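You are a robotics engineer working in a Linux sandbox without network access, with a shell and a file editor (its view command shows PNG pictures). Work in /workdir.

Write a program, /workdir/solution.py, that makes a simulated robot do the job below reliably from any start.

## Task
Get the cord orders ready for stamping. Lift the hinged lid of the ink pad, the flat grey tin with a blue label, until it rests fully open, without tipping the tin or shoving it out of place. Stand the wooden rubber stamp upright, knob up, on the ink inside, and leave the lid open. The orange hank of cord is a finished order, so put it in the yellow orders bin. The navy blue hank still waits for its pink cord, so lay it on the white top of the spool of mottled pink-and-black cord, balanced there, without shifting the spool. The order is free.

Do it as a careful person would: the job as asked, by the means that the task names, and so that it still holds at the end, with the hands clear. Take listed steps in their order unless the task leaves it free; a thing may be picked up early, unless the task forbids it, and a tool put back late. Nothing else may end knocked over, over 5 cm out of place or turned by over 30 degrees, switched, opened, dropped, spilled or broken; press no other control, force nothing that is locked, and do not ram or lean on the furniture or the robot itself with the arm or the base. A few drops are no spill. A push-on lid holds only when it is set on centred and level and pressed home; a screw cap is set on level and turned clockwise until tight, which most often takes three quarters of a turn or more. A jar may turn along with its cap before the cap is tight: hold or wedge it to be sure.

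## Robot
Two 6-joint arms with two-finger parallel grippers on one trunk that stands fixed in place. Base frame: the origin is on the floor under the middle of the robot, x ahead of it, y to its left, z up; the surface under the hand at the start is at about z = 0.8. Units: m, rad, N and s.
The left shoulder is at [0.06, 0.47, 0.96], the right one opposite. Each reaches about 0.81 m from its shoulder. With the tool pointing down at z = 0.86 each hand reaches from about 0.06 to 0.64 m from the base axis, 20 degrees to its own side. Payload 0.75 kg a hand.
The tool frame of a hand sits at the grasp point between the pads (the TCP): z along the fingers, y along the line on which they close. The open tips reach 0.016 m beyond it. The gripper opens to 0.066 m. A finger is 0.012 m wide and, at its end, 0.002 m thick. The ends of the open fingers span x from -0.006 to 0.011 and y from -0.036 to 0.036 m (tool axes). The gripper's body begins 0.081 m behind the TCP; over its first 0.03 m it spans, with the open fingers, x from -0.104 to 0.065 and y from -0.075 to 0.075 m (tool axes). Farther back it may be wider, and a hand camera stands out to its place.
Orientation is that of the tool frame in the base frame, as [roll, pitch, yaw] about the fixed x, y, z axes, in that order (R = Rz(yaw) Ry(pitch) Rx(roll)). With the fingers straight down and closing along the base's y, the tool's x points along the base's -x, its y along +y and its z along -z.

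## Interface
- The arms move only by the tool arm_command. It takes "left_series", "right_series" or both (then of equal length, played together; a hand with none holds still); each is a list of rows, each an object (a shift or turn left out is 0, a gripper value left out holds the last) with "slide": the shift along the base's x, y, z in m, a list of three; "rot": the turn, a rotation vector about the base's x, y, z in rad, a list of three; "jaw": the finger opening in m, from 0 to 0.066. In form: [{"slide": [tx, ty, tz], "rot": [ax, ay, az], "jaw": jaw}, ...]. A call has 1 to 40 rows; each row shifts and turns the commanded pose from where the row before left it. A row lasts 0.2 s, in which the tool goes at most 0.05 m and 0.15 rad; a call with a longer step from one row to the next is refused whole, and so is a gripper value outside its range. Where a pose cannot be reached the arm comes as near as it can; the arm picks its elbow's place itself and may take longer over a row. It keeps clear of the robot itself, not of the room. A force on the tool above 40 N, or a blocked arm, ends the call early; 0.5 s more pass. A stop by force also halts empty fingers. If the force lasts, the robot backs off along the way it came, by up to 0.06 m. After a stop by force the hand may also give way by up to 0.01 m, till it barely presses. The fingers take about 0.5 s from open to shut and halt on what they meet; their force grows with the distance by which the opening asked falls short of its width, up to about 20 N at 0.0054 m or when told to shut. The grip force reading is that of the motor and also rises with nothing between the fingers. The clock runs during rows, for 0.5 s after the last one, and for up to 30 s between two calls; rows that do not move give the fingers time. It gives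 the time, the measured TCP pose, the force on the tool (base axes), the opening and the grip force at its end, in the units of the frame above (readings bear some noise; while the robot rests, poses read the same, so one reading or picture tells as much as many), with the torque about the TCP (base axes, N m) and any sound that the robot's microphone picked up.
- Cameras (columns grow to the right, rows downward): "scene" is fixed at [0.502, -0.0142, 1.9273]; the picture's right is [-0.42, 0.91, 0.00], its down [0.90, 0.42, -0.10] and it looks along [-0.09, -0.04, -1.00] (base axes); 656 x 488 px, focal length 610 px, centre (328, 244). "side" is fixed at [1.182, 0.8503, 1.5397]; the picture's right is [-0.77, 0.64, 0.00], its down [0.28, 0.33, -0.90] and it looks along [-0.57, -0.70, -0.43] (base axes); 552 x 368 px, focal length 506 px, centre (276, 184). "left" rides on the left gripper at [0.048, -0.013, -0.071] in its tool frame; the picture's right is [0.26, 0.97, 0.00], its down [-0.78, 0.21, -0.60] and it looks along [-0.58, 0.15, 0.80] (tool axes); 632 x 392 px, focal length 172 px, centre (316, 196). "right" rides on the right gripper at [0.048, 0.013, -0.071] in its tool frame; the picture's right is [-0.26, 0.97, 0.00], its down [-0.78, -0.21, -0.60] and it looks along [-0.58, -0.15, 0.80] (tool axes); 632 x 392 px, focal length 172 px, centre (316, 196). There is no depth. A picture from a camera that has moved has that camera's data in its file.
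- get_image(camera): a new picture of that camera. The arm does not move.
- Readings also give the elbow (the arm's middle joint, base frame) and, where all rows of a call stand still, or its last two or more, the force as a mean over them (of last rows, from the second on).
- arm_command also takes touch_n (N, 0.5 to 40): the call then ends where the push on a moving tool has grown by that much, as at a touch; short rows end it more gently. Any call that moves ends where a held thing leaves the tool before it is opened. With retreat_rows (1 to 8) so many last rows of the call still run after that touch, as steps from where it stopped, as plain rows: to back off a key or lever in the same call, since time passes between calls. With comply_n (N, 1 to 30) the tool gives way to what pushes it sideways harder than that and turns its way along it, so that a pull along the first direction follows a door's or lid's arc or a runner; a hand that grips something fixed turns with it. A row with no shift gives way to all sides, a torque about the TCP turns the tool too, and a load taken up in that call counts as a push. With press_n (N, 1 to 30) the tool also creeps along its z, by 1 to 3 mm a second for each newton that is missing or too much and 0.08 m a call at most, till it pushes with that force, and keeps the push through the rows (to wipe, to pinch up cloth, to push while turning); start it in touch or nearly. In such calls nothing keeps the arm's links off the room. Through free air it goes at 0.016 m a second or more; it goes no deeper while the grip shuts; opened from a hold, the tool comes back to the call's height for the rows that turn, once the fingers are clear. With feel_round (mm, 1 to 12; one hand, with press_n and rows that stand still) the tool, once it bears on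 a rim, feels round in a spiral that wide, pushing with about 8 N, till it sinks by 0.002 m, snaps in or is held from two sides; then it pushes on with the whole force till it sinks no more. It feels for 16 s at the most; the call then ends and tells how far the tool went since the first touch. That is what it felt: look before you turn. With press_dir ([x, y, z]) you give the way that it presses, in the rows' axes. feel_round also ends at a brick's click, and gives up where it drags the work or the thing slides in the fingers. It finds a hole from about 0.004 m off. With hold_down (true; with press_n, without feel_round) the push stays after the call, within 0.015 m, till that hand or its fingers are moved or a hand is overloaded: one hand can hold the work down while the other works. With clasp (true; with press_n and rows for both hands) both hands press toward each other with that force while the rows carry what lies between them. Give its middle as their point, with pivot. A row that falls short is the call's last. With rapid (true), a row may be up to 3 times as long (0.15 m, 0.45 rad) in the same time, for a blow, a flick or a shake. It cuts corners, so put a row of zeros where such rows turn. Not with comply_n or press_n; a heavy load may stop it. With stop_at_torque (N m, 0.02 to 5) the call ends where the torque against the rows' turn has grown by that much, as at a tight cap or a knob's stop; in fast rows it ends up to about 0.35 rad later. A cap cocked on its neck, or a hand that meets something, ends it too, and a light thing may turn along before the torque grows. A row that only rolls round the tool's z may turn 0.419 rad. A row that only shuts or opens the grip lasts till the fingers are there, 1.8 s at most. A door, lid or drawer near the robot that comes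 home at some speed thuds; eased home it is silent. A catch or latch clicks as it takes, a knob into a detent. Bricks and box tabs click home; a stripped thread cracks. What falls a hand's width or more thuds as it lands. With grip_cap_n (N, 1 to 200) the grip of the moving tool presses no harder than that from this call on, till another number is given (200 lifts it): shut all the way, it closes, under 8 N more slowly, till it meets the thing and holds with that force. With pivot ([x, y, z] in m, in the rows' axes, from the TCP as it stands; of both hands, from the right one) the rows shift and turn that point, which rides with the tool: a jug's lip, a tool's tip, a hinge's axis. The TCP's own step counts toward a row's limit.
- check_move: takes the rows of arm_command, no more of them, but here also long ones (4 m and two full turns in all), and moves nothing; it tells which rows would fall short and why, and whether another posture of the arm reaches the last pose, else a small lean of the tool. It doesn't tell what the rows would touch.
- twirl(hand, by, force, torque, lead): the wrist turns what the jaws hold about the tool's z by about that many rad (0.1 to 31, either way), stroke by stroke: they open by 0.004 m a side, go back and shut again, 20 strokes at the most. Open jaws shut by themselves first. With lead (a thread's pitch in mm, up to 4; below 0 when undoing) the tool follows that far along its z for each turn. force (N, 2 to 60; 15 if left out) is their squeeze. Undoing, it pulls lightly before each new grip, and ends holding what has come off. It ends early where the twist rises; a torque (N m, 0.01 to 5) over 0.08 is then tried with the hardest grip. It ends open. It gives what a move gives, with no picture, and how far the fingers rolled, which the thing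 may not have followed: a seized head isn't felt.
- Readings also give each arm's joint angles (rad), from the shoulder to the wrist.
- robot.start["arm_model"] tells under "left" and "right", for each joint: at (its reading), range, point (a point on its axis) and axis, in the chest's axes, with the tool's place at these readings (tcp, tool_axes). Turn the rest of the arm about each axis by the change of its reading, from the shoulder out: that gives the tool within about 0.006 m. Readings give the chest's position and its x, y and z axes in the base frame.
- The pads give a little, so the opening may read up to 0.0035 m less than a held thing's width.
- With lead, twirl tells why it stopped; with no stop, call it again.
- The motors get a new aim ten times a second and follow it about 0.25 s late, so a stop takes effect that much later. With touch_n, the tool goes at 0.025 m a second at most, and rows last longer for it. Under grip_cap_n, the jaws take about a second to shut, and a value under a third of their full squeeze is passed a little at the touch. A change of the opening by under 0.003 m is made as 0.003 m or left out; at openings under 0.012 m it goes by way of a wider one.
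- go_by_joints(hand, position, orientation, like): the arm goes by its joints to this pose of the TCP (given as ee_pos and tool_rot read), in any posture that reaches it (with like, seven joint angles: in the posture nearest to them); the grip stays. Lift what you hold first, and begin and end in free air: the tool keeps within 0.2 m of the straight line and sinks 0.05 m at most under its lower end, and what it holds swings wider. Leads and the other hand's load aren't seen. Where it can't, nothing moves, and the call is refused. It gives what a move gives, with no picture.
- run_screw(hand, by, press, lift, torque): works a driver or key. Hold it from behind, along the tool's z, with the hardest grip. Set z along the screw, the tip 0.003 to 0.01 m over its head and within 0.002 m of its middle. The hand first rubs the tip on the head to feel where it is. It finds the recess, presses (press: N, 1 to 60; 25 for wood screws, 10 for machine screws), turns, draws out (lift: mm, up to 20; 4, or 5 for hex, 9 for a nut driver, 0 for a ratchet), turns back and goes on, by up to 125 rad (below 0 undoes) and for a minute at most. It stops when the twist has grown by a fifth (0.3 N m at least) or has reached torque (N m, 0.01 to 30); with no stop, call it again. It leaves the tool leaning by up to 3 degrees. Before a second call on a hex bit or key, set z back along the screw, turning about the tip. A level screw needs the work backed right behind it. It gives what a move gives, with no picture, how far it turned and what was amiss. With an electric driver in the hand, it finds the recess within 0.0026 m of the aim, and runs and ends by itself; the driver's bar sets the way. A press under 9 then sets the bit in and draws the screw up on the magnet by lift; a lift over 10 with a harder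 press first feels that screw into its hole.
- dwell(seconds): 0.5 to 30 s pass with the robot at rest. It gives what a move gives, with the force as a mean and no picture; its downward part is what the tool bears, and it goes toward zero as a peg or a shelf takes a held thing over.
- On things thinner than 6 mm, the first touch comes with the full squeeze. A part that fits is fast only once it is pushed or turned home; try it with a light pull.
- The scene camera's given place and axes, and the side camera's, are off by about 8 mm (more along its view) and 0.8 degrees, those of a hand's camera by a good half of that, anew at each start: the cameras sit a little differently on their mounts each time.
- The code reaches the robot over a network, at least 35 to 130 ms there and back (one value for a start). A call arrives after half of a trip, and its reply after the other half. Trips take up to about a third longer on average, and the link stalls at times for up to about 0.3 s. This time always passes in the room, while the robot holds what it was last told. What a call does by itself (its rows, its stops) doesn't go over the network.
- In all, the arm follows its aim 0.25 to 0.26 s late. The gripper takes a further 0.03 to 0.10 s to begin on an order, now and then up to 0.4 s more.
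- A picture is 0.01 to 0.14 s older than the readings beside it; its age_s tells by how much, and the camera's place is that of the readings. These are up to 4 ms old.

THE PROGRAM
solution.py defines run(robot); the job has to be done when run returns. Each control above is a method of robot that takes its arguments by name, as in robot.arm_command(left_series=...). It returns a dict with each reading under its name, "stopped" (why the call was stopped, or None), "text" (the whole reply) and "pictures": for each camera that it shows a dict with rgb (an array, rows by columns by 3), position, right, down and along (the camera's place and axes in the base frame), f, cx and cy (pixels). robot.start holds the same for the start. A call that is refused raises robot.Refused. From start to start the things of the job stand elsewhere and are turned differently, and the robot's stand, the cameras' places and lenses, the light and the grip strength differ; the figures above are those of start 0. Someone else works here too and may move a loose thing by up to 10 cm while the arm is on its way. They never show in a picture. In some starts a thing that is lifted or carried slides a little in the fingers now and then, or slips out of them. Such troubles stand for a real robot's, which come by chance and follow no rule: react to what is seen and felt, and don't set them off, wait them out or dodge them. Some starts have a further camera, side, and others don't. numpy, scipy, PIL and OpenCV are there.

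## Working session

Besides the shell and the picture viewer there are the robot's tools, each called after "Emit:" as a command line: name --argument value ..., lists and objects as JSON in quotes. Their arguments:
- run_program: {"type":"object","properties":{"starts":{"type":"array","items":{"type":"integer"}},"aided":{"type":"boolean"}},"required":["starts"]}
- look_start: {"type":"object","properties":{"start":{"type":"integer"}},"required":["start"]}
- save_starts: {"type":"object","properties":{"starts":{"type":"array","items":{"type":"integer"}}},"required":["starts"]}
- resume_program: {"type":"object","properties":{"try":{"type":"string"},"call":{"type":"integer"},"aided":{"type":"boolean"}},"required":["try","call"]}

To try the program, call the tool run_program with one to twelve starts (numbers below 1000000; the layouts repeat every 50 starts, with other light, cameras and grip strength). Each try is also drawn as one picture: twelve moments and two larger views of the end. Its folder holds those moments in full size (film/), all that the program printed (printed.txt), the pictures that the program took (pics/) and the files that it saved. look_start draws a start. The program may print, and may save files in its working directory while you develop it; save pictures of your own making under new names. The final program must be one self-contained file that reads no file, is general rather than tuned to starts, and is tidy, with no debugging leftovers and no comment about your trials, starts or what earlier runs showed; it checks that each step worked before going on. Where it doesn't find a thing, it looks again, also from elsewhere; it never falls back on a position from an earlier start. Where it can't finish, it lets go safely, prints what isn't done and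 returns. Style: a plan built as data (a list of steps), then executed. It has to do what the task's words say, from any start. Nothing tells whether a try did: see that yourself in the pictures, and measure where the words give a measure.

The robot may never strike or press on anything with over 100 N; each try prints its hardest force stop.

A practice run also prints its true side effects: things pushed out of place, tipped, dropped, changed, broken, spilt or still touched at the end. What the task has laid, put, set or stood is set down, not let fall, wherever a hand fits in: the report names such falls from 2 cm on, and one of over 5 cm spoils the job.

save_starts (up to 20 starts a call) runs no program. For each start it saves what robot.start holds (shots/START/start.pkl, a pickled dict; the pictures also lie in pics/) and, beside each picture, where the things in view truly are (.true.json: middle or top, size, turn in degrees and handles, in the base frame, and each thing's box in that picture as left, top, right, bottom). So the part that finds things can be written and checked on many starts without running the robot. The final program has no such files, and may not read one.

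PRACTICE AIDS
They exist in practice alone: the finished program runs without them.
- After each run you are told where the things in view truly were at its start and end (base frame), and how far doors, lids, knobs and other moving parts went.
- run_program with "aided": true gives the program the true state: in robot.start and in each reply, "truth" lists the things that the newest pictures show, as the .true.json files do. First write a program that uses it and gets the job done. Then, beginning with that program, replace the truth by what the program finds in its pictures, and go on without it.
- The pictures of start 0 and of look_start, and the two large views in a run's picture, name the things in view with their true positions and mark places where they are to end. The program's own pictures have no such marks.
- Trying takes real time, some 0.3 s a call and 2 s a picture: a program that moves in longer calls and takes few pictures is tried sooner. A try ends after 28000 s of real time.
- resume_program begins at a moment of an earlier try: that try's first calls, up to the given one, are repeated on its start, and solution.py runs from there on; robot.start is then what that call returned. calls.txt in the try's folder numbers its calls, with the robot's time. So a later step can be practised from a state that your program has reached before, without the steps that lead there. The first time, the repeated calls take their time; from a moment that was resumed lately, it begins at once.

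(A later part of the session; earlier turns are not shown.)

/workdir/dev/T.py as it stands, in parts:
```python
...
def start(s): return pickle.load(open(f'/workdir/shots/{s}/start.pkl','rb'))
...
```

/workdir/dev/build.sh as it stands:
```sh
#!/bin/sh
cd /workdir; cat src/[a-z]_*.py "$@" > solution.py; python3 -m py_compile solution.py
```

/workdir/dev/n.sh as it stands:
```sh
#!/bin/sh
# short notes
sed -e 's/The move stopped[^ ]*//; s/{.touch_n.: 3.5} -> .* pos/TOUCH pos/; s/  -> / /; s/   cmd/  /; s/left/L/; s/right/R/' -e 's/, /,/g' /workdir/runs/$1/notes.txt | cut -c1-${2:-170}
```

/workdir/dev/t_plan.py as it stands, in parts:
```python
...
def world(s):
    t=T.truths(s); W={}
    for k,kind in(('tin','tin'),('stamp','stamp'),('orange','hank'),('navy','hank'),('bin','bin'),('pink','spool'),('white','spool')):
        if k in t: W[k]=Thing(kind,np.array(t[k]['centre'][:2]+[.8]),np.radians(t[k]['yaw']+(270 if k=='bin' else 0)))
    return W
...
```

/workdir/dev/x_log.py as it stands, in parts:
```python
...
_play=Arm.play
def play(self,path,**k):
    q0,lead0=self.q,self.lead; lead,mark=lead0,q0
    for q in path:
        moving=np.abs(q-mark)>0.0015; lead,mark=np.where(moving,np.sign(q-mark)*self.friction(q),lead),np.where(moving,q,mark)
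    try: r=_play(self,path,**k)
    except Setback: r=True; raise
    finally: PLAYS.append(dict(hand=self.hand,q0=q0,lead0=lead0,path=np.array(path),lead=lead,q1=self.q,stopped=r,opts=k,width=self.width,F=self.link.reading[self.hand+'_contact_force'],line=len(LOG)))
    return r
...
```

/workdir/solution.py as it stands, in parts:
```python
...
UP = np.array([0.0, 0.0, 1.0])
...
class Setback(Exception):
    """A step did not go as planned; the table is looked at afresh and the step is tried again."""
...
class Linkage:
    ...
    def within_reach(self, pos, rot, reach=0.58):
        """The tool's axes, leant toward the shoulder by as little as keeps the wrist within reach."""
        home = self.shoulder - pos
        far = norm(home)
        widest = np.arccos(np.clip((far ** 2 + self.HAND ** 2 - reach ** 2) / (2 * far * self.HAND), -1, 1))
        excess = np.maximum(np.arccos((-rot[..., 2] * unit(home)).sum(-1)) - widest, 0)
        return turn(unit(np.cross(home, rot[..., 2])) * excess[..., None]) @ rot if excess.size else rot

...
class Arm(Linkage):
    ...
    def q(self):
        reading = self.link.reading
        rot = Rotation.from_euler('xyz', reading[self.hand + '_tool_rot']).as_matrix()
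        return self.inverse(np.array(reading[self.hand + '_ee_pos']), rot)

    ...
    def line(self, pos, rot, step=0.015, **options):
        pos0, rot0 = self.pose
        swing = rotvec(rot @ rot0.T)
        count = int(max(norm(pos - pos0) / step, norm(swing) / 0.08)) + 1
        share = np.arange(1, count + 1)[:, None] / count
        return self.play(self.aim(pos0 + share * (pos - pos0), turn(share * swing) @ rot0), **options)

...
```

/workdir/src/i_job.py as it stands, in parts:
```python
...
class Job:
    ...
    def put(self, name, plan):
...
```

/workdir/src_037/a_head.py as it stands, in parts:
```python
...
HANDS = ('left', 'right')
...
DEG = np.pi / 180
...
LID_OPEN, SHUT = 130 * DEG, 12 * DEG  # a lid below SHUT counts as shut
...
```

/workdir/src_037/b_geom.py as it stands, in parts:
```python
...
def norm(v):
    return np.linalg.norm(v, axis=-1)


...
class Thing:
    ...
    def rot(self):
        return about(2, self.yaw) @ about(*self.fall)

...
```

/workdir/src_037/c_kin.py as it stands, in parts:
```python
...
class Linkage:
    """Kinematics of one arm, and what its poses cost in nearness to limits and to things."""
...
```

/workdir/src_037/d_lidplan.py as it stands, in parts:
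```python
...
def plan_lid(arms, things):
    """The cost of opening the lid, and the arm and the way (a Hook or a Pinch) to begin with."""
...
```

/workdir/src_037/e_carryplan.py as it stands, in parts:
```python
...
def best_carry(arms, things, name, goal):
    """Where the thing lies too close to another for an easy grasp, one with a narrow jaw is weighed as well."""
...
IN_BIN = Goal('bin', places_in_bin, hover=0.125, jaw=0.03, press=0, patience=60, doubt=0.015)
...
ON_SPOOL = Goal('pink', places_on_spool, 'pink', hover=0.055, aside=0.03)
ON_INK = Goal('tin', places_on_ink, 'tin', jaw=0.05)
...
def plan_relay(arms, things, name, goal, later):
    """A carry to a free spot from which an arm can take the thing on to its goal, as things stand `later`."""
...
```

```bash
cd /workdir && export OMP_NUM_THREADS=1 OPENBLAS_NUM_THREADS=1; cat > dev/t_plan2.py <<'E'
exec(open('/workdir/dev/t_plan.py').read().split('def one')[0])
def reach(c): return norm(c.put.pos-c.arm.HAND*c.put.rot[:,2]-c.arm.shoulder)
def one(s):
    W=world(s); A=[Linkage(T.start(s),h) for h in HANDS]; o=[]; t0=time.time()
    for name,goal in(('orange',IN_BIN),('navy',ON_SPOOL),('stamp',ON_INK)):
        if name=='stamp':
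            c,a,w=plan_lid(A,W); o.append('lid %s%.1f'%(a.hand[0] if a else '',c)+(' P%d'%(round(w.lift/DEG)) if isinstance(w,Pinch) else '')); W['tin'].lid=LID_OPEN
        c=best_carry(A,W,name,goal); o.append('%s%.1f(g%.1f r%d)'%(c.arm.hand[0],c.cost,c.grasp.cost,reach(c)*1e3) if c.arm else 'INF')
        if c.cost>6: r=plan_relay(A,W,name,goal,W); o[-1]+='[relay %.1f]'%r.cost
        if name=='orange': W.pop(name)
        if name=='navy': W[name]=Thing('hank',W['pink'].pos+[0,0,.118],-.7)
    return '%d: '%s+' '.join(o)+' %ds'%(time.time()-t0)
for s in list(map(int,sys.argv[1:])) or range(45): print(one(s),flush=True)
E
python3 dev/t_plan2.py
```

```text
0: r6.8(g1.1 r543)[relay 7.2] l1.9(g1.2 r566) lid l0.5 l0.1(g0.0 r483) 27s
1: r9.1(g2.9 r553)[relay 10.0] l3.0(g2.1 r570) lid l0.0 l0.0(g0.0 r531) 25s
2: r6.3(g0.8 r540)[relay 6.6] l0.6(g0.4 r546) lid l3.1 P38 l0.0(g0.0 r438) 34s
3: r7.7(g2.8 r531)[relay 8.2] l2.0(g1.3 r566) lid l0.0 l0.1(g0.1 r486) 31s
4: r5.9(g0.9 r522) l3.5(g1.9 r579) lid l1.5 l0.3(g0.2 r538) 10s
5: r7.3(g0.7 r578)[relay 7.3] l1.9(g1.3 r565) lid r0.8 l0.7(g0.6 r556) 25s
6: r9.1(g1.5 r585)[relay 8.7] l1.7(g1.3 r551) lid l5.0 P50 l1.6(g1.2 r511) 24s
7: r8.7(g4.1 r514)[relay 8.2] l1.1(g0.6 r560) lid l0.8 l0.1(g0.1 r503) 27s
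8: r13.3(g0.9 r577)[relay 12.5] l1.6(g1.3 r547) lid l2.9 l0.1(g0.1 r462) 23s
9: r9.9(g1.9 r581)[relay 11.2] l2.3(g0.8 r578) lid l0.0 l0.1(g0.0 r490) 25s
10: r10.6(g2.1 r587)[relay 13.0] l2.1(g1.6 r557) lid l4.6 l0.2(g0.0 r549) 24s
11: r6.4(g0.7 r562)[relay 6.4] l1.8(g1.3 r558) lid l0.5 l0.1(g0.0 r514) 30s
12: r10.4(g0.9 r587)[relay 10.1] l0.9(g0.3 r564) lid r0.0 l0.2(g0.1 r542) 21s
13: r5.8(g0.7 r534) l1.0(g0.6 r547) lid r0.0 l0.1(g0.0 r540) 8s
14: r7.4(g0.8 r579)[relay 7.6] l0.8(g0.4 r556) lid r0.1 l0.5(g0.3 r543) 22s
15: r7.2(g0.8 r575)[relay 7.2] l1.8(g1.3 r560) lid r1.3 l0.7(g0.2 r566) 22s
16: r5.9(g0.7 r537) l2.0(g1.3 r566) lid l3.4 l0.3(g0.2 r548) 8s
17: r9.8(g2.4 r578)[relay 10.9] l2.0(g1.4 r562) lid l0.9 l0.1(g0.0 r507) 21s
18: r7.8(g0.9 r582)[relay 7.6] l1.0(g0.6 r549) lid l1.0 l0.3(g0.1 r547) 22s
19: r6.7(g1.0 r555)[relay 7.5] l3.8(g3.0 r568) lid l0.8 l0.2(g0.1 r550) 23s
20: r7.5(g2.7 r538)[relay 8.1] l5.0(g3.9 r571) lid l0.7 l0.4(g0.2 r544) 28s
21: r8.5(g3.8 r531)[relay 8.6] l0.9(g0.5 r549) lid r1.6 l0.4(g0.2 r554) 23s
22: r5.8(g0.7 r529) l1.0(g0.7 r540) lid r1.2 l0.2(g0.1 r544) 10s
23: r8.6(g0.9 r586)[relay 8.8] l0.4(g0.1 r550) lid l4.0 P38 l0.2(g0.1 r546) 26s
24: r5.9(g0.8 r528) r1.9(g1.8 r524) lid r0.4 l0.4(g0.2 r548) 6s
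Still running in the background as job /tmp/bash_jobs.1000/901033b208c2 (pid 10755).
```

```bash
tail -20 /tmp/bash_jobs.1000/901033b208c2/stdout
```

```text
25: r6.9(g0.7 r568)[relay 6.9] l2.9(g2.0 r570) lid l3.0 r0.8(g0.5 r537) 25s
26: r11.6(g5.0 r512)[relay 11.0] l7.8(g4.5 r576)[relay 1.7] lid r1.3 l5.5(g2.3 r585) 30s
27: r6.1(g0.7 r542)[relay 6.1] l0.7(g0.4 r532) lid r9.8 P50 l1.0(g0.6 r564) 29s
28: r5.9(g0.7 r541) l0.9(g0.6 r536) lid l2.3 l0.1(g0.1 r539) 10s
29: r6.0(g0.8 r532)[relay 6.1] l2.2(g1.3 r571) lid l0.3 l0.2(g0.0 r541) 33s
30: r5.8(g0.7 r520) l10.2(g6.3 r582)[relay 4.7] lid r1.5 r0.4(g0.2 r542) 10s
31: r7.1(g0.8 r575)[relay 7.1] l1.0(g0.6 r542) lid r0.0 l0.2(g0.0 r503) 24s
32: r6.7(g0.7 r564)[relay 6.7] l0.8(g0.3 r562) lid l0.9 l0.7(g0.5 r554) 26s
33: r19.7(g8.4 r582)[relay 27.4] l0.7(g0.3 r559) lid r0.4 l0.1(g0.0 r497) 41s
34: r7.2(g2.4 r538)[relay 7.4] l1.4(g1.0 r560) lid r0.5 l1.0(g0.7 r515) 31s
35: r6.1(g0.7 r533)[relay 6.1] l3.4(g2.9 r560) lid l1.9 l0.1(g0.1 r549) 28s
36: r6.9(g0.7 r572)[relay 7.0] l0.8(g0.3 r561) lid l3.6 l0.1(g0.0 r444) 31s
37: r5.8(g0.7 r522) l2.5(g1.7 r567) lid l0.0 l0.1(g0.0 r459) 8s
38: r9.8(g1.2 r578)[relay 9.7] l2.1(g1.5 r561) lid l1.5 l0.5(g0.2 r558) 23s
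39: r6.4(g0.7 r549)[relay 6.5] l4.8(g2.3 r586) lid r4.1 P38 l0.9(g0.6 r562) 28s
40: r13.1(g3.0 r579)[relay 12.3] l1.0(g0.6 r547) lid l0.0 l0.0(g0.0 r480) 21s
41: r9.2(g0.7 r583)[relay 9.2] l1.1(g0.6 r555) lid l0.0 l0.1(g0.0 r511) 28s
42: r6.4(g0.7 r547)[relay 6.4] l5.6(g3.0 r587) lid r2.5 l0.3(g0.2 r545) 31s
43: r5.8(g0.7 r522) l1.5(g0.6 r568) lid r0.2 r0.5(g0.2 r542) 7s
44: INF[relay 25.5] l0.5(g0.3 r552) lid l2.4 P26 l0.1(g0.0 r461) 112s
```

```bash
cd /workdir && export OMP_NUM_THREADS=1 OPENBLAS_NUM_THREADS=1; python3 - <<'E'
import sys; sys.path.insert(0,'dev'); from ed import sub
sub('e','''    doubt: float = 0.025

''','''    doubt: float = 0.025
    dear: float = 4.5  # above this cost, a carry by way of a free spot is weighed as well

''')
sub('e','patience=60, doubt=0.015)','patience=60, doubt=0.015, dear=13.5)')
sub('i','''            if not plan.arm or plan.grasp.cost > 8:
                relay = plan_relay(self.arms, self.things, name, goal, self.things)
                plan = relay if relay.cost + 3 < plan.cost else plan
''','''            if plan.cost > goal.dear:
                relay = plan_relay(self.arms, self.things, name, goal, self.things)
                plan = relay if relay.cost + 2.5 < plan.cost else plan
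''')
sub('i','''        arm.line(put.pos + 0.5 * goal.hover * UP, put.rot, 0.008)
        arm.line(hover + 0.02 * UP, put.rot)
''','''        arm.withdraw(put.pos + 0.5 * goal.hover * UP, put.rot, 0.008)
        arm.withdraw(hover + 0.02 * UP, put.rot)
''')
sub('h','''    def back_off(self):''','''    def withdraw(self, pos, rot, step=0.015):
        """Goes straight to a place in free air, leaning as far as keeps the elbow bent."""
        self.line(pos, self.within_reach(pos, rot), step)

    def back_off(self):''')
sub('h','''            self.line(pos, rot, 0.008)
            self.line(pos + 0.035 * UP, rot)
''','''            self.withdraw(pos, rot, 0.008)
            self.withdraw(pos + 0.035 * UP, rot)
''')
sub('h','''    def play(self, path, **options):
        """Goes through the postures. Says whether an asked-for touch ended the move; any other stop is a setback."""
''','''    def play(self, path, again=True, **options):
        """Goes through the postures. Says whether an asked-for touch ended the move; any other stop is a setback.

        With the elbow nearly straight the joints' friction reads as a large force, so the move gets a second try.
        """
''')
sub('h','''                    return True
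                raise Setback(f'the {self.hand} arm stopped''','''                    return True
                if again and not options and 'force' in stopped and self.q[2] < self.BEND + 0.65:
                    return self.play(path[norm(path - self.q).argmin():], again=False)
                raise Setback(f'the {self.hand} arm stopped''')
E
sed -i 's/^def play(self,path,\*\*k):/def play(self,path,again=True,**k):/; s/r=_play(self,path,\*\*k)/r=_play(self,path,again,**k)/' dev/x_log.py; sh dev/build.sh dev/x_log.py; python3 -c "import ast;ast.parse(open('solution.py').read())"
```

```text
(no output)
```

Emit:
run_program --starts '[39,40,42,76,80,94]' --aided true

```text
start 39: the program ran to its end; ended at 307 s after 161 calls; force stops 0; side effects: none; picture: runs/040_start39/film.png
truly, at the start (base frame, m): ink pad's lid middle [0.393, -0.093, 0.818], turned to -0.0 degrees (shut 0.0, open 130.0); rubber stamp middle [0.449, 0.116, 0.839], turned 88.0 degrees; ink pad middle [0.388, -0.093, 0.808], turned 85.0 degrees; orange hank of cord middle [0.331, -0.226, 0.815], turned 158.0 degrees; order bin middle [0.608, -0.276, 0.862], turned 98.0 degrees; navy blue hank of cord middle [0.352, 0.201, 0.815], turned -24.0 degrees; pink camouflage cord spool middle [0.542, -0.071, 0.859], turned 172.0 degrees; pink camouflage cord end middle [0.513, -0.119, 0.804]; white cord spool middle [0.597, 0.166, 0.856], turned -90.0 degrees
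truly, at the end (base frame, m): ink pad's lid middle [0.319, -0.086, 0.849], turned to 128.9 degrees (shut 0.0, open 130.0); rubber stamp middle [0.383, -0.09, 0.853], turned 84.0 degrees; ink pad middle [0.381, -0.094, 0.808], turned 83.0 degrees; orange hank of cord middle [0.571, -0.283, 0.819], turned -173.0 degrees; order bin middle [0.608, -0.276, 0.863], turned 98.0 degrees; navy blue hank of cord middle [0.541, -0.075, 0.93], turned -59.0 degrees; pink camouflage cord spool middle [0.543, -0.073, 0.859], turned 172.0 degrees; scale's ON key middle [0.563, -0.485, 0.838], slid to -0.0 (shut 0.0, open 0.004); scale's ZERO key middle [0.563, -0.513, 0.838], slid to -0.0 (shut 0.0, open 0.004); scale's gram and metre key middle [0.563, -0.541, 0.838], slid to -0.0 (shut 0.0, open 0.004)
truly, parts that move: ink pad's lid turns from 0 (shut) to 130 (open) degrees: -0 at the start, -0 to 128.9 on the way, 128.9 at the end; scale's ON key slides from 0 (shut) to 4 (open) mm: -0 at the start, -0 to -0 on the way, -0 at the end; scale's ZERO key slides from 0 (shut) to 4 (open) mm: -0 at the start, -0 to -0 on the way, -0 at the end; scale's gram and metre key slides from 0 (shut) to 4 (open) mm: -0 at the start, -0 to -0 on the way, -0 at the end; scale pan slides from -2 (shut) to 8 (open) mm: -0 at the start, -0 to -0 on the way, -0 at the end
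Setback: the tin faces the other way
All done.

start 40: the program ran to its end; ended at 414 s after 205 calls; force stops 2, the hardest at 40 N; side effects: none; picture: runs/040_start40/film.png
truly, at the start (base frame, m): ink pad's lid middle [0.32, 0.086, 0.818], turned to -0.0 degrees (shut 0.0, open 130.0); rubber stamp middle [0.326, 0.198, 0.839], turned 118.0 degrees; ink pad middle [0.325, 0.087, 0.808], turned -77.0 degrees; orange hank of cord middle [0.381, -0.071, 0.815], turned -106.0 degrees; order bin middle [0.569, -0.095, 0.862], turned 88.0 degrees; navy blue hank of cord middle [0.414, 0.35, 0.815], turned -153.0 degrees; pink camouflage cord spool middle [0.587, 0.069, 0.859], turned -126.0 degrees; white cord spool middle [0.597, 0.266, 0.856], turned -90.0 degrees; scale's gram and metre key middle [0.563, -0.441, 0.838], slid to -0.0 (shut 0.0, open 0.004); scale's ZERO key middle [0.563, -0.413, 0.838], slid to -0.0 (shut 0.0, open 0.004); scale's ON key middle [0.563, -0.385, 0.838], slid to -0.0 (shut 0.0, open 0.004)
truly, at the end (base frame, m): ink pad's lid middle [0.388, 0.103, 0.849], turned to 130.0 degrees (shut 0.0, open 130.0); rubber stamp middle [0.32, 0.089, 0.853], turned 103.0 degrees; ink pad middle [0.326, 0.089, 0.808], turned -77.0 degrees; orange hank of cord middle [0.568, -0.088, 0.819], turned -3.0 degrees; order bin middle [0.569, -0.095, 0.862], turned 87.0 degrees; navy blue hank of cord middle [0.577, 0.076, 0.93], turned 156.0 degrees; pink camouflage cord spool middle [0.587, 0.068, 0.859], turned -126.0 degrees; scale's gram and metre key middle [0.563, -0.441, 0.838], slid to -0.0 (shut 0.0, open 0.004); scale's ZERO key middle [0.563, -0.413, 0.838], slid to -0.0 (shut 0.0, open 0.004);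 scale's ON key middle [0.563, -0.385, 0.838], slid to -0.0 (shut 0.0, open 0.004); sealer's switch middle [0.582, -0.654, 0.858], slid to 0.0 (shut 0.0, open 0.016)
truly, parts that move: ink pad's lid turns from 0 (shut) to 130 (open) degrees: -0 at the start, -0 to 130 on the way, 130 at the end; scale's gram and metre key slides from 0 (shut) to 4 (open) mm: -0 at the start, -0 to -0 on the way, -0 at the end; scale's ZERO key slides from 0 (shut) to 4 (open) mm: -0 at the start, -0 to -0 on the way, -0 at the end; scale's ON key slides from 0 (shut) to 4 (open) mm: -0 at the start, -0 to -0 on the way, -0 at the end; scale pan slides from -2 (shut) to 8 (open) mm: -0 at the start, -0 to -0 on the way, -0 at the end; sealer's switch slides from 0 (shut) to 16 (open) mm: 0 at the start, 0 to 0 on the way, 0 at the end
Setback: the orange may have been moved
Setback: the stamp may have been moved
All done.

start 42: the program ran to its end; ended at 309 s after 166 calls; force stops 0; side effects: none; picture: runs/040_start42/film.png
truly, at the start (base frame, m): ink pad's lid middle [0.467, 0.039, 0.818], turned to -0.0 degrees (shut 0.0, open 130.0); rubber stamp middle [0.378, 0.179, 0.839], turned 32.0 degrees; ink pad middle [0.466, 0.044, 0.808], turned 10.0 degrees; orange hank of cord middle [0.319, -0.159, 0.815], turned 105.0 degrees; order bin middle [0.572, -0.211, 0.862], turned -95.0 degrees; navy blue hank of cord middle [0.433, 0.354, 0.815], turned -80.0 degrees; pink camouflage cord spool middle [0.6, -0.059, 0.859], turned 81.0 degrees; white cord spool middle [0.597, 0.216, 0.856], turned -90.0 degrees; pink camouflage cord end middle [0.553, -0.029, 0.804]
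truly, at the end (base frame, m): ink pad's lid middle [0.454, 0.108, 0.849], turned to 130.0 degrees (shut 0.0, open 130.0); rubber stamp middle [0.463, 0.045, 0.853], turned 11.0 degrees; ink pad middle [0.465, 0.046, 0.808], turned 10.0 degrees; orange hank of cord middle [0.544, -0.21, 0.819], turned 176.0 degrees; order bin middle [0.572, -0.211, 0.863], turned -95.0 degrees; navy blue hank of cord middle [0.605, -0.053, 0.93], turned -148.0 degrees; pink camouflage cord spool middle [0.6, -0.059, 0.859], turned 81.0 degrees; scale's ZERO key middle [0.563, -0.463, 0.838], slid to -0.0 (shut 0.0, open 0.004); scale's gram and metre key middle [0.563, -0.491, 0.838], slid to -0.0 (shut 0.0, open 0.004); scale's ON key middle [0.563, -0.435, 0.838], slid to -0.0 (shut 0.0, open 0.004)
truly, parts that move: ink pad's lid turns from 0 (shut) to 130 (open) degrees: -0 at the start, -0 to 130 on the way, 130 at the end; scale's ZERO key slides from 0 (shut) to 4 (open) mm: -0 at the start, -0 to -0 on the way, -0 at the end; scale's gram and metre key slides from 0 (shut) to 4 (open) mm: -0 at the start, -0 to -0 on the way, -0 at the end; scale's ON key slides from 0 (shut) to 4 (open) mm: -0 at the start, -0 to -0 on the way, -0 at the end; scale pan slides from -2 (shut) to 8 (open) mm: -0 at the start, -0 to -0 on the way, -0 at the end
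All done.

start 76: the program ran to its end; ended at 352 s after 191 calls; force stops 0; side effects: none; picture: runs/040_start76/film.png
truly, at the start (base frame, m): ink pad's lid middle [0.465, -0.032, 0.818], turned to -0.0 degrees (shut 0.0, open 130.0); rubber stamp middle [0.513, 0.087, 0.839], turned -118.0 degrees; ink pad middle [0.465, -0.027, 0.808], turned 5.0 degrees; orange hank of cord middle [0.412, -0.267, 0.815], turned -83.0 degrees; order bin middle [0.592, -0.264, 0.862], turned 98.0 degrees; navy blue hank of cord middle [0.507, 0.209, 0.815], turned -53.0 degrees; pink camouflage cord spool middle [0.621, -0.064, 0.859], turned 146.0 degrees
truly, at the end (base frame, m): ink pad's lid middle [0.458, 0.042, 0.849], turned to 129.4 degrees (shut 0.0, open 130.0); rubber stamp middle [0.461, -0.025, 0.853], turned -175.0 degrees; ink pad middle [0.464, -0.021, 0.808], turned 5.0 degrees; orange hank of cord middle [0.574, -0.296, 0.819], turned 9.0 degrees; order bin middle [0.592, -0.264, 0.863], turned 98.0 degrees; navy blue hank of cord middle [0.62, -0.062, 0.93], turned -153.0 degrees; pink camouflage cord spool middle [0.621, -0.064, 0.859], turned 146.0 degrees
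truly, parts that move: ink pad's lid turns from 0 (shut) to 130 (open) degrees: -0 at the start, -0 to 130 on the way, 129.4 at the end; scale's ON key slides from 0 (shut) to 4 (open) mm: -0 at the start, -0 to -0 on the way, -0 at the end; scale's ZERO key slides from 0 (shut) to 4 (open) mm: -0 at the start, -0 to -0 on the way, -0 at the end; scale's gram and metre key slides from 0 (shut) to 4 (open) mm: -0 at the start, -0 to -0 on the way, -0 at the end; scale pan slides from -2 (shut) to 8 (open) mm: -0 at the start, -0 to -0 on the way, -0 at the end
All done.

start 80: the program ran to its end; ended at 317 s after 170 calls; force stops 0; side effects: none; picture: runs/040_start80/film.png
truly, at the start (base frame, m): ink pad's lid middle [0.424, -0.058, 0.818], turned to -0.0 degrees (shut 0.0, open 130.0); rubber stamp middle [0.332, 0.061, 0.839], turned 160.0 degrees; ink pad middle [0.429, -0.057, 0.808], turned -81.0 degrees; orange hank of cord middle [0.279, -0.17, 0.815], turned -68.0 degrees; order bin middle [0.55, -0.33, 0.862], turned -90.0 degrees; navy blue hank of cord middle [0.369, 0.237, 0.815], turned -23.0 degrees; pink camouflage cord spool middle [0.601, -0.064, 0.859], turned -173.0 degrees; white cord spool middle [0.597, 0.116, 0.856], turned -90.0 degrees; pink camouflage cord end middle [0.585, -0.118, 0.804]
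truly, at the end (base frame, m): ink pad's lid middle [0.494, -0.046, 0.849], turned to 130.0 degrees (shut 0.0, open 130.0); rubber stamp middle [0.428, -0.058, 0.853], turned -81.0 degrees; ink pad middle [0.431, -0.056, 0.808], turned -81.0 degrees; orange hank of cord middle [0.563, -0.334, 0.819], turned 178.0 degrees; order bin middle [0.55, -0.33, 0.863], turned -90.0 degrees; navy blue hank of cord middle [0.598, -0.065, 0.93], turned -179.0 degrees; pink camouflage cord spool middle [0.601, -0.064, 0.859], turned -174.0 degrees; scale's ON key middle [0.563, -0.535, 0.838], slid to -0.0 (shut 0.0, open 0.004); scale's ZERO key middle [0.563, -0.563, 0.838], slid to -0.0 (shut 0.0, open 0.004); scale's gram and metre key middle [0.563, -0.591, 0.838], slid to -0.0 (shut 0.0, open 0.004)
truly, parts that move: ink pad's lid turns from 0 (shut) to 130 (open) degrees: -0 at the start, -0 to 130 on the way, 130 at the end; scale's ON key slides from 0 (shut) to 4 (open) mm: -0 at the start, -0 to -0 on the way, -0 at the end; scale's ZERO key slides from 0 (shut) to 4 (open) mm: -0 at the start, -0 to -0 on the way, -0 at the end; scale's gram and metre key slides from 0 (shut) to 4 (open) mm: -0 at the start, -0 to -0 on the way, -0 at the end; scale pan slides from -2 (shut) to 8 (open) mm: -0 at the start, -0 to -0 on the way, -0 at the end
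All done.

start 94: the program ran to its end; ended at 370 s after 180 calls; force stops 0; side effects: none; picture: runs/040_start94/film.png
truly, at the start (base frame, m): ink pad's lid middle [0.278, 0.084, 0.818], turned to -0.0 degrees (shut 0.0, open 130.0); rubber stamp middle [0.317, 0.22, 0.839], turned 37.0 degrees; ink pad middle [0.276, 0.079, 0.808], turned 164.0 degrees; orange hank of cord middle [0.333, -0.111, 0.815], turned -160.0 degrees; order bin middle [0.646, -0.145, 0.862], turned -8.0 degrees; navy blue hank of cord middle [0.458, 0.338, 0.815], turned 140.0 degrees; pink camouflage cord spool middle [0.548, 0.129, 0.859], turned -179.0 degrees; pink camouflage cord end middle [0.527, 0.077, 0.804]; white cord spool middle [0.597, 0.266, 0.856], turned -90.0 degrees
truly, at the end (base frame, m): ink pad's lid middle [0.257, 0.018, 0.849], turned to 130.0 degrees (shut 0.0, open 130.0); rubber stamp middle [0.274, 0.083, 0.853], turned -15.0 degrees; ink pad middle [0.274, 0.079, 0.808], turned 165.0 degrees; orange hank of cord middle [0.66, -0.181, 0.819], turned -113.0 degrees; order bin middle [0.646, -0.145, 0.863], turned -8.0 degrees; navy blue hank of cord middle [0.547, 0.131, 0.93], turned 140.0 degrees; pink camouflage cord spool middle [0.548, 0.129, 0.859], turned -179.0 degrees; scale's gram and metre key middle [0.563, -0.441, 0.838], slid to -0.0 (shut 0.0, open 0.004); scale's ZERO key middle [0.563, -0.413, 0.838], slid to -0.0 (shut 0.0, open 0.004); scale's ON key middle [0.563, -0.385, 0.838], slid to -0.0 (shut 0.0, open 0.004)
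truly, parts that move: ink pad's lid turns from 0 (shut) to 130 (open) degrees: -0 at the start, -0 to 130 on the way, 130 at the end; scale's gram and metre key slides from 0 (shut) to 4 (open) mm: -0 at the start, -0 to -0 on the way, -0 at the end; scale's ZERO key slides from 0 (shut) to 4 (open) mm: -0 at the start, -0 to -0 on the way, -0 at the end; scale's ON key slides from 0 (shut) to 4 (open) mm: -0 at the start, -0 to -0 on the way, -0 at the end; scale pan slides from -2 (shut) to 8 (open) mm: -0 at the start, -0 to -0 on the way, -0 at the end
All done.
```

```bash
cd /workdir; cat dev/sum.py; python3 dev/sum.py '040*'; sh dev/n.sh 040_start40 150 | grep -n -B6 -A3 stopped
```

```text
import sys,glob,re
for d in sorted(glob.glob('/workdir/runs/'+sys.argv[1])):
    L=open(d+'/notes.txt').read().split('\n'); S=[l for l in L if l.startswith('survey')]
    print(d.split('/')[-1],S[-1][7:].split()[1],*[l.strip()[12:] for l in L if 'end of swing' in l],'|',*[l[8:110]+';' for l in L if l.startswith(('SETBACK','CRASH'))])
040_start39 t306  lid 128.4 tilt 0 | the tin faces the other way;
040_start40 t414  lid 130.0 tilt 3 | the orange may have been moved; the stamp may have been moved;
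040_start42 t308  lid 130.0 tilt 3 |
040_start76 t351  lid 130.0 tilt 4 |
040_start80 t317  lid 130.0 tilt 4 |
040_start94 t369  lid 130.0 tilt 2 |
30-  held#13 w0.0192
31-  look#14 r bin [-10  -6  -1] [ 3 -3 -4  0] q0.78 n452 w0.0192
32-  held#15 w0.0192
33-   R -1 TOUCH pos [0.5525,-0.093,0.8838] w 0.0192 F [-18.1,-17.0,-4.6] 
34-   R -1 TOUCH pos [0.5548,-0.0896,0.8738] w 0.0192 F [-20.1,-19.0,-4.9] 
35-   R 0.03  pos [0.5555,-0.0886,0.8733] w 0.03 F [16.6,14.7,2.8] 
36:   R -1 stopped in row 3 (right hand): the force on the tool passed its limit  pos [0.5557,-0.0887,0.9511] w 0.03 F [-26.0,-24.3,-7.1] 
37:   R 0.066 stopped in row 1 (right hand): the force on the tool passed its limit  pos [0.5445,-0.0869,1.0098] w 0.0659 F [12.4,11.7,6.8] 
38-survey#16 t202 ti(325,87,808)-9-18 st(326,198,839)-12-19 or(568,-88,819)-10-14 na(414,350,815)-11-18 bi(569,-95,862)-9-15 pi(587,69,859)-8-14 lid 0/-0
39-== the navy hank lies on the pink spool
40-  look#17 l navy [-16   0 -15] [-3  0 11  0] q0.61 n380 w0.0655
```

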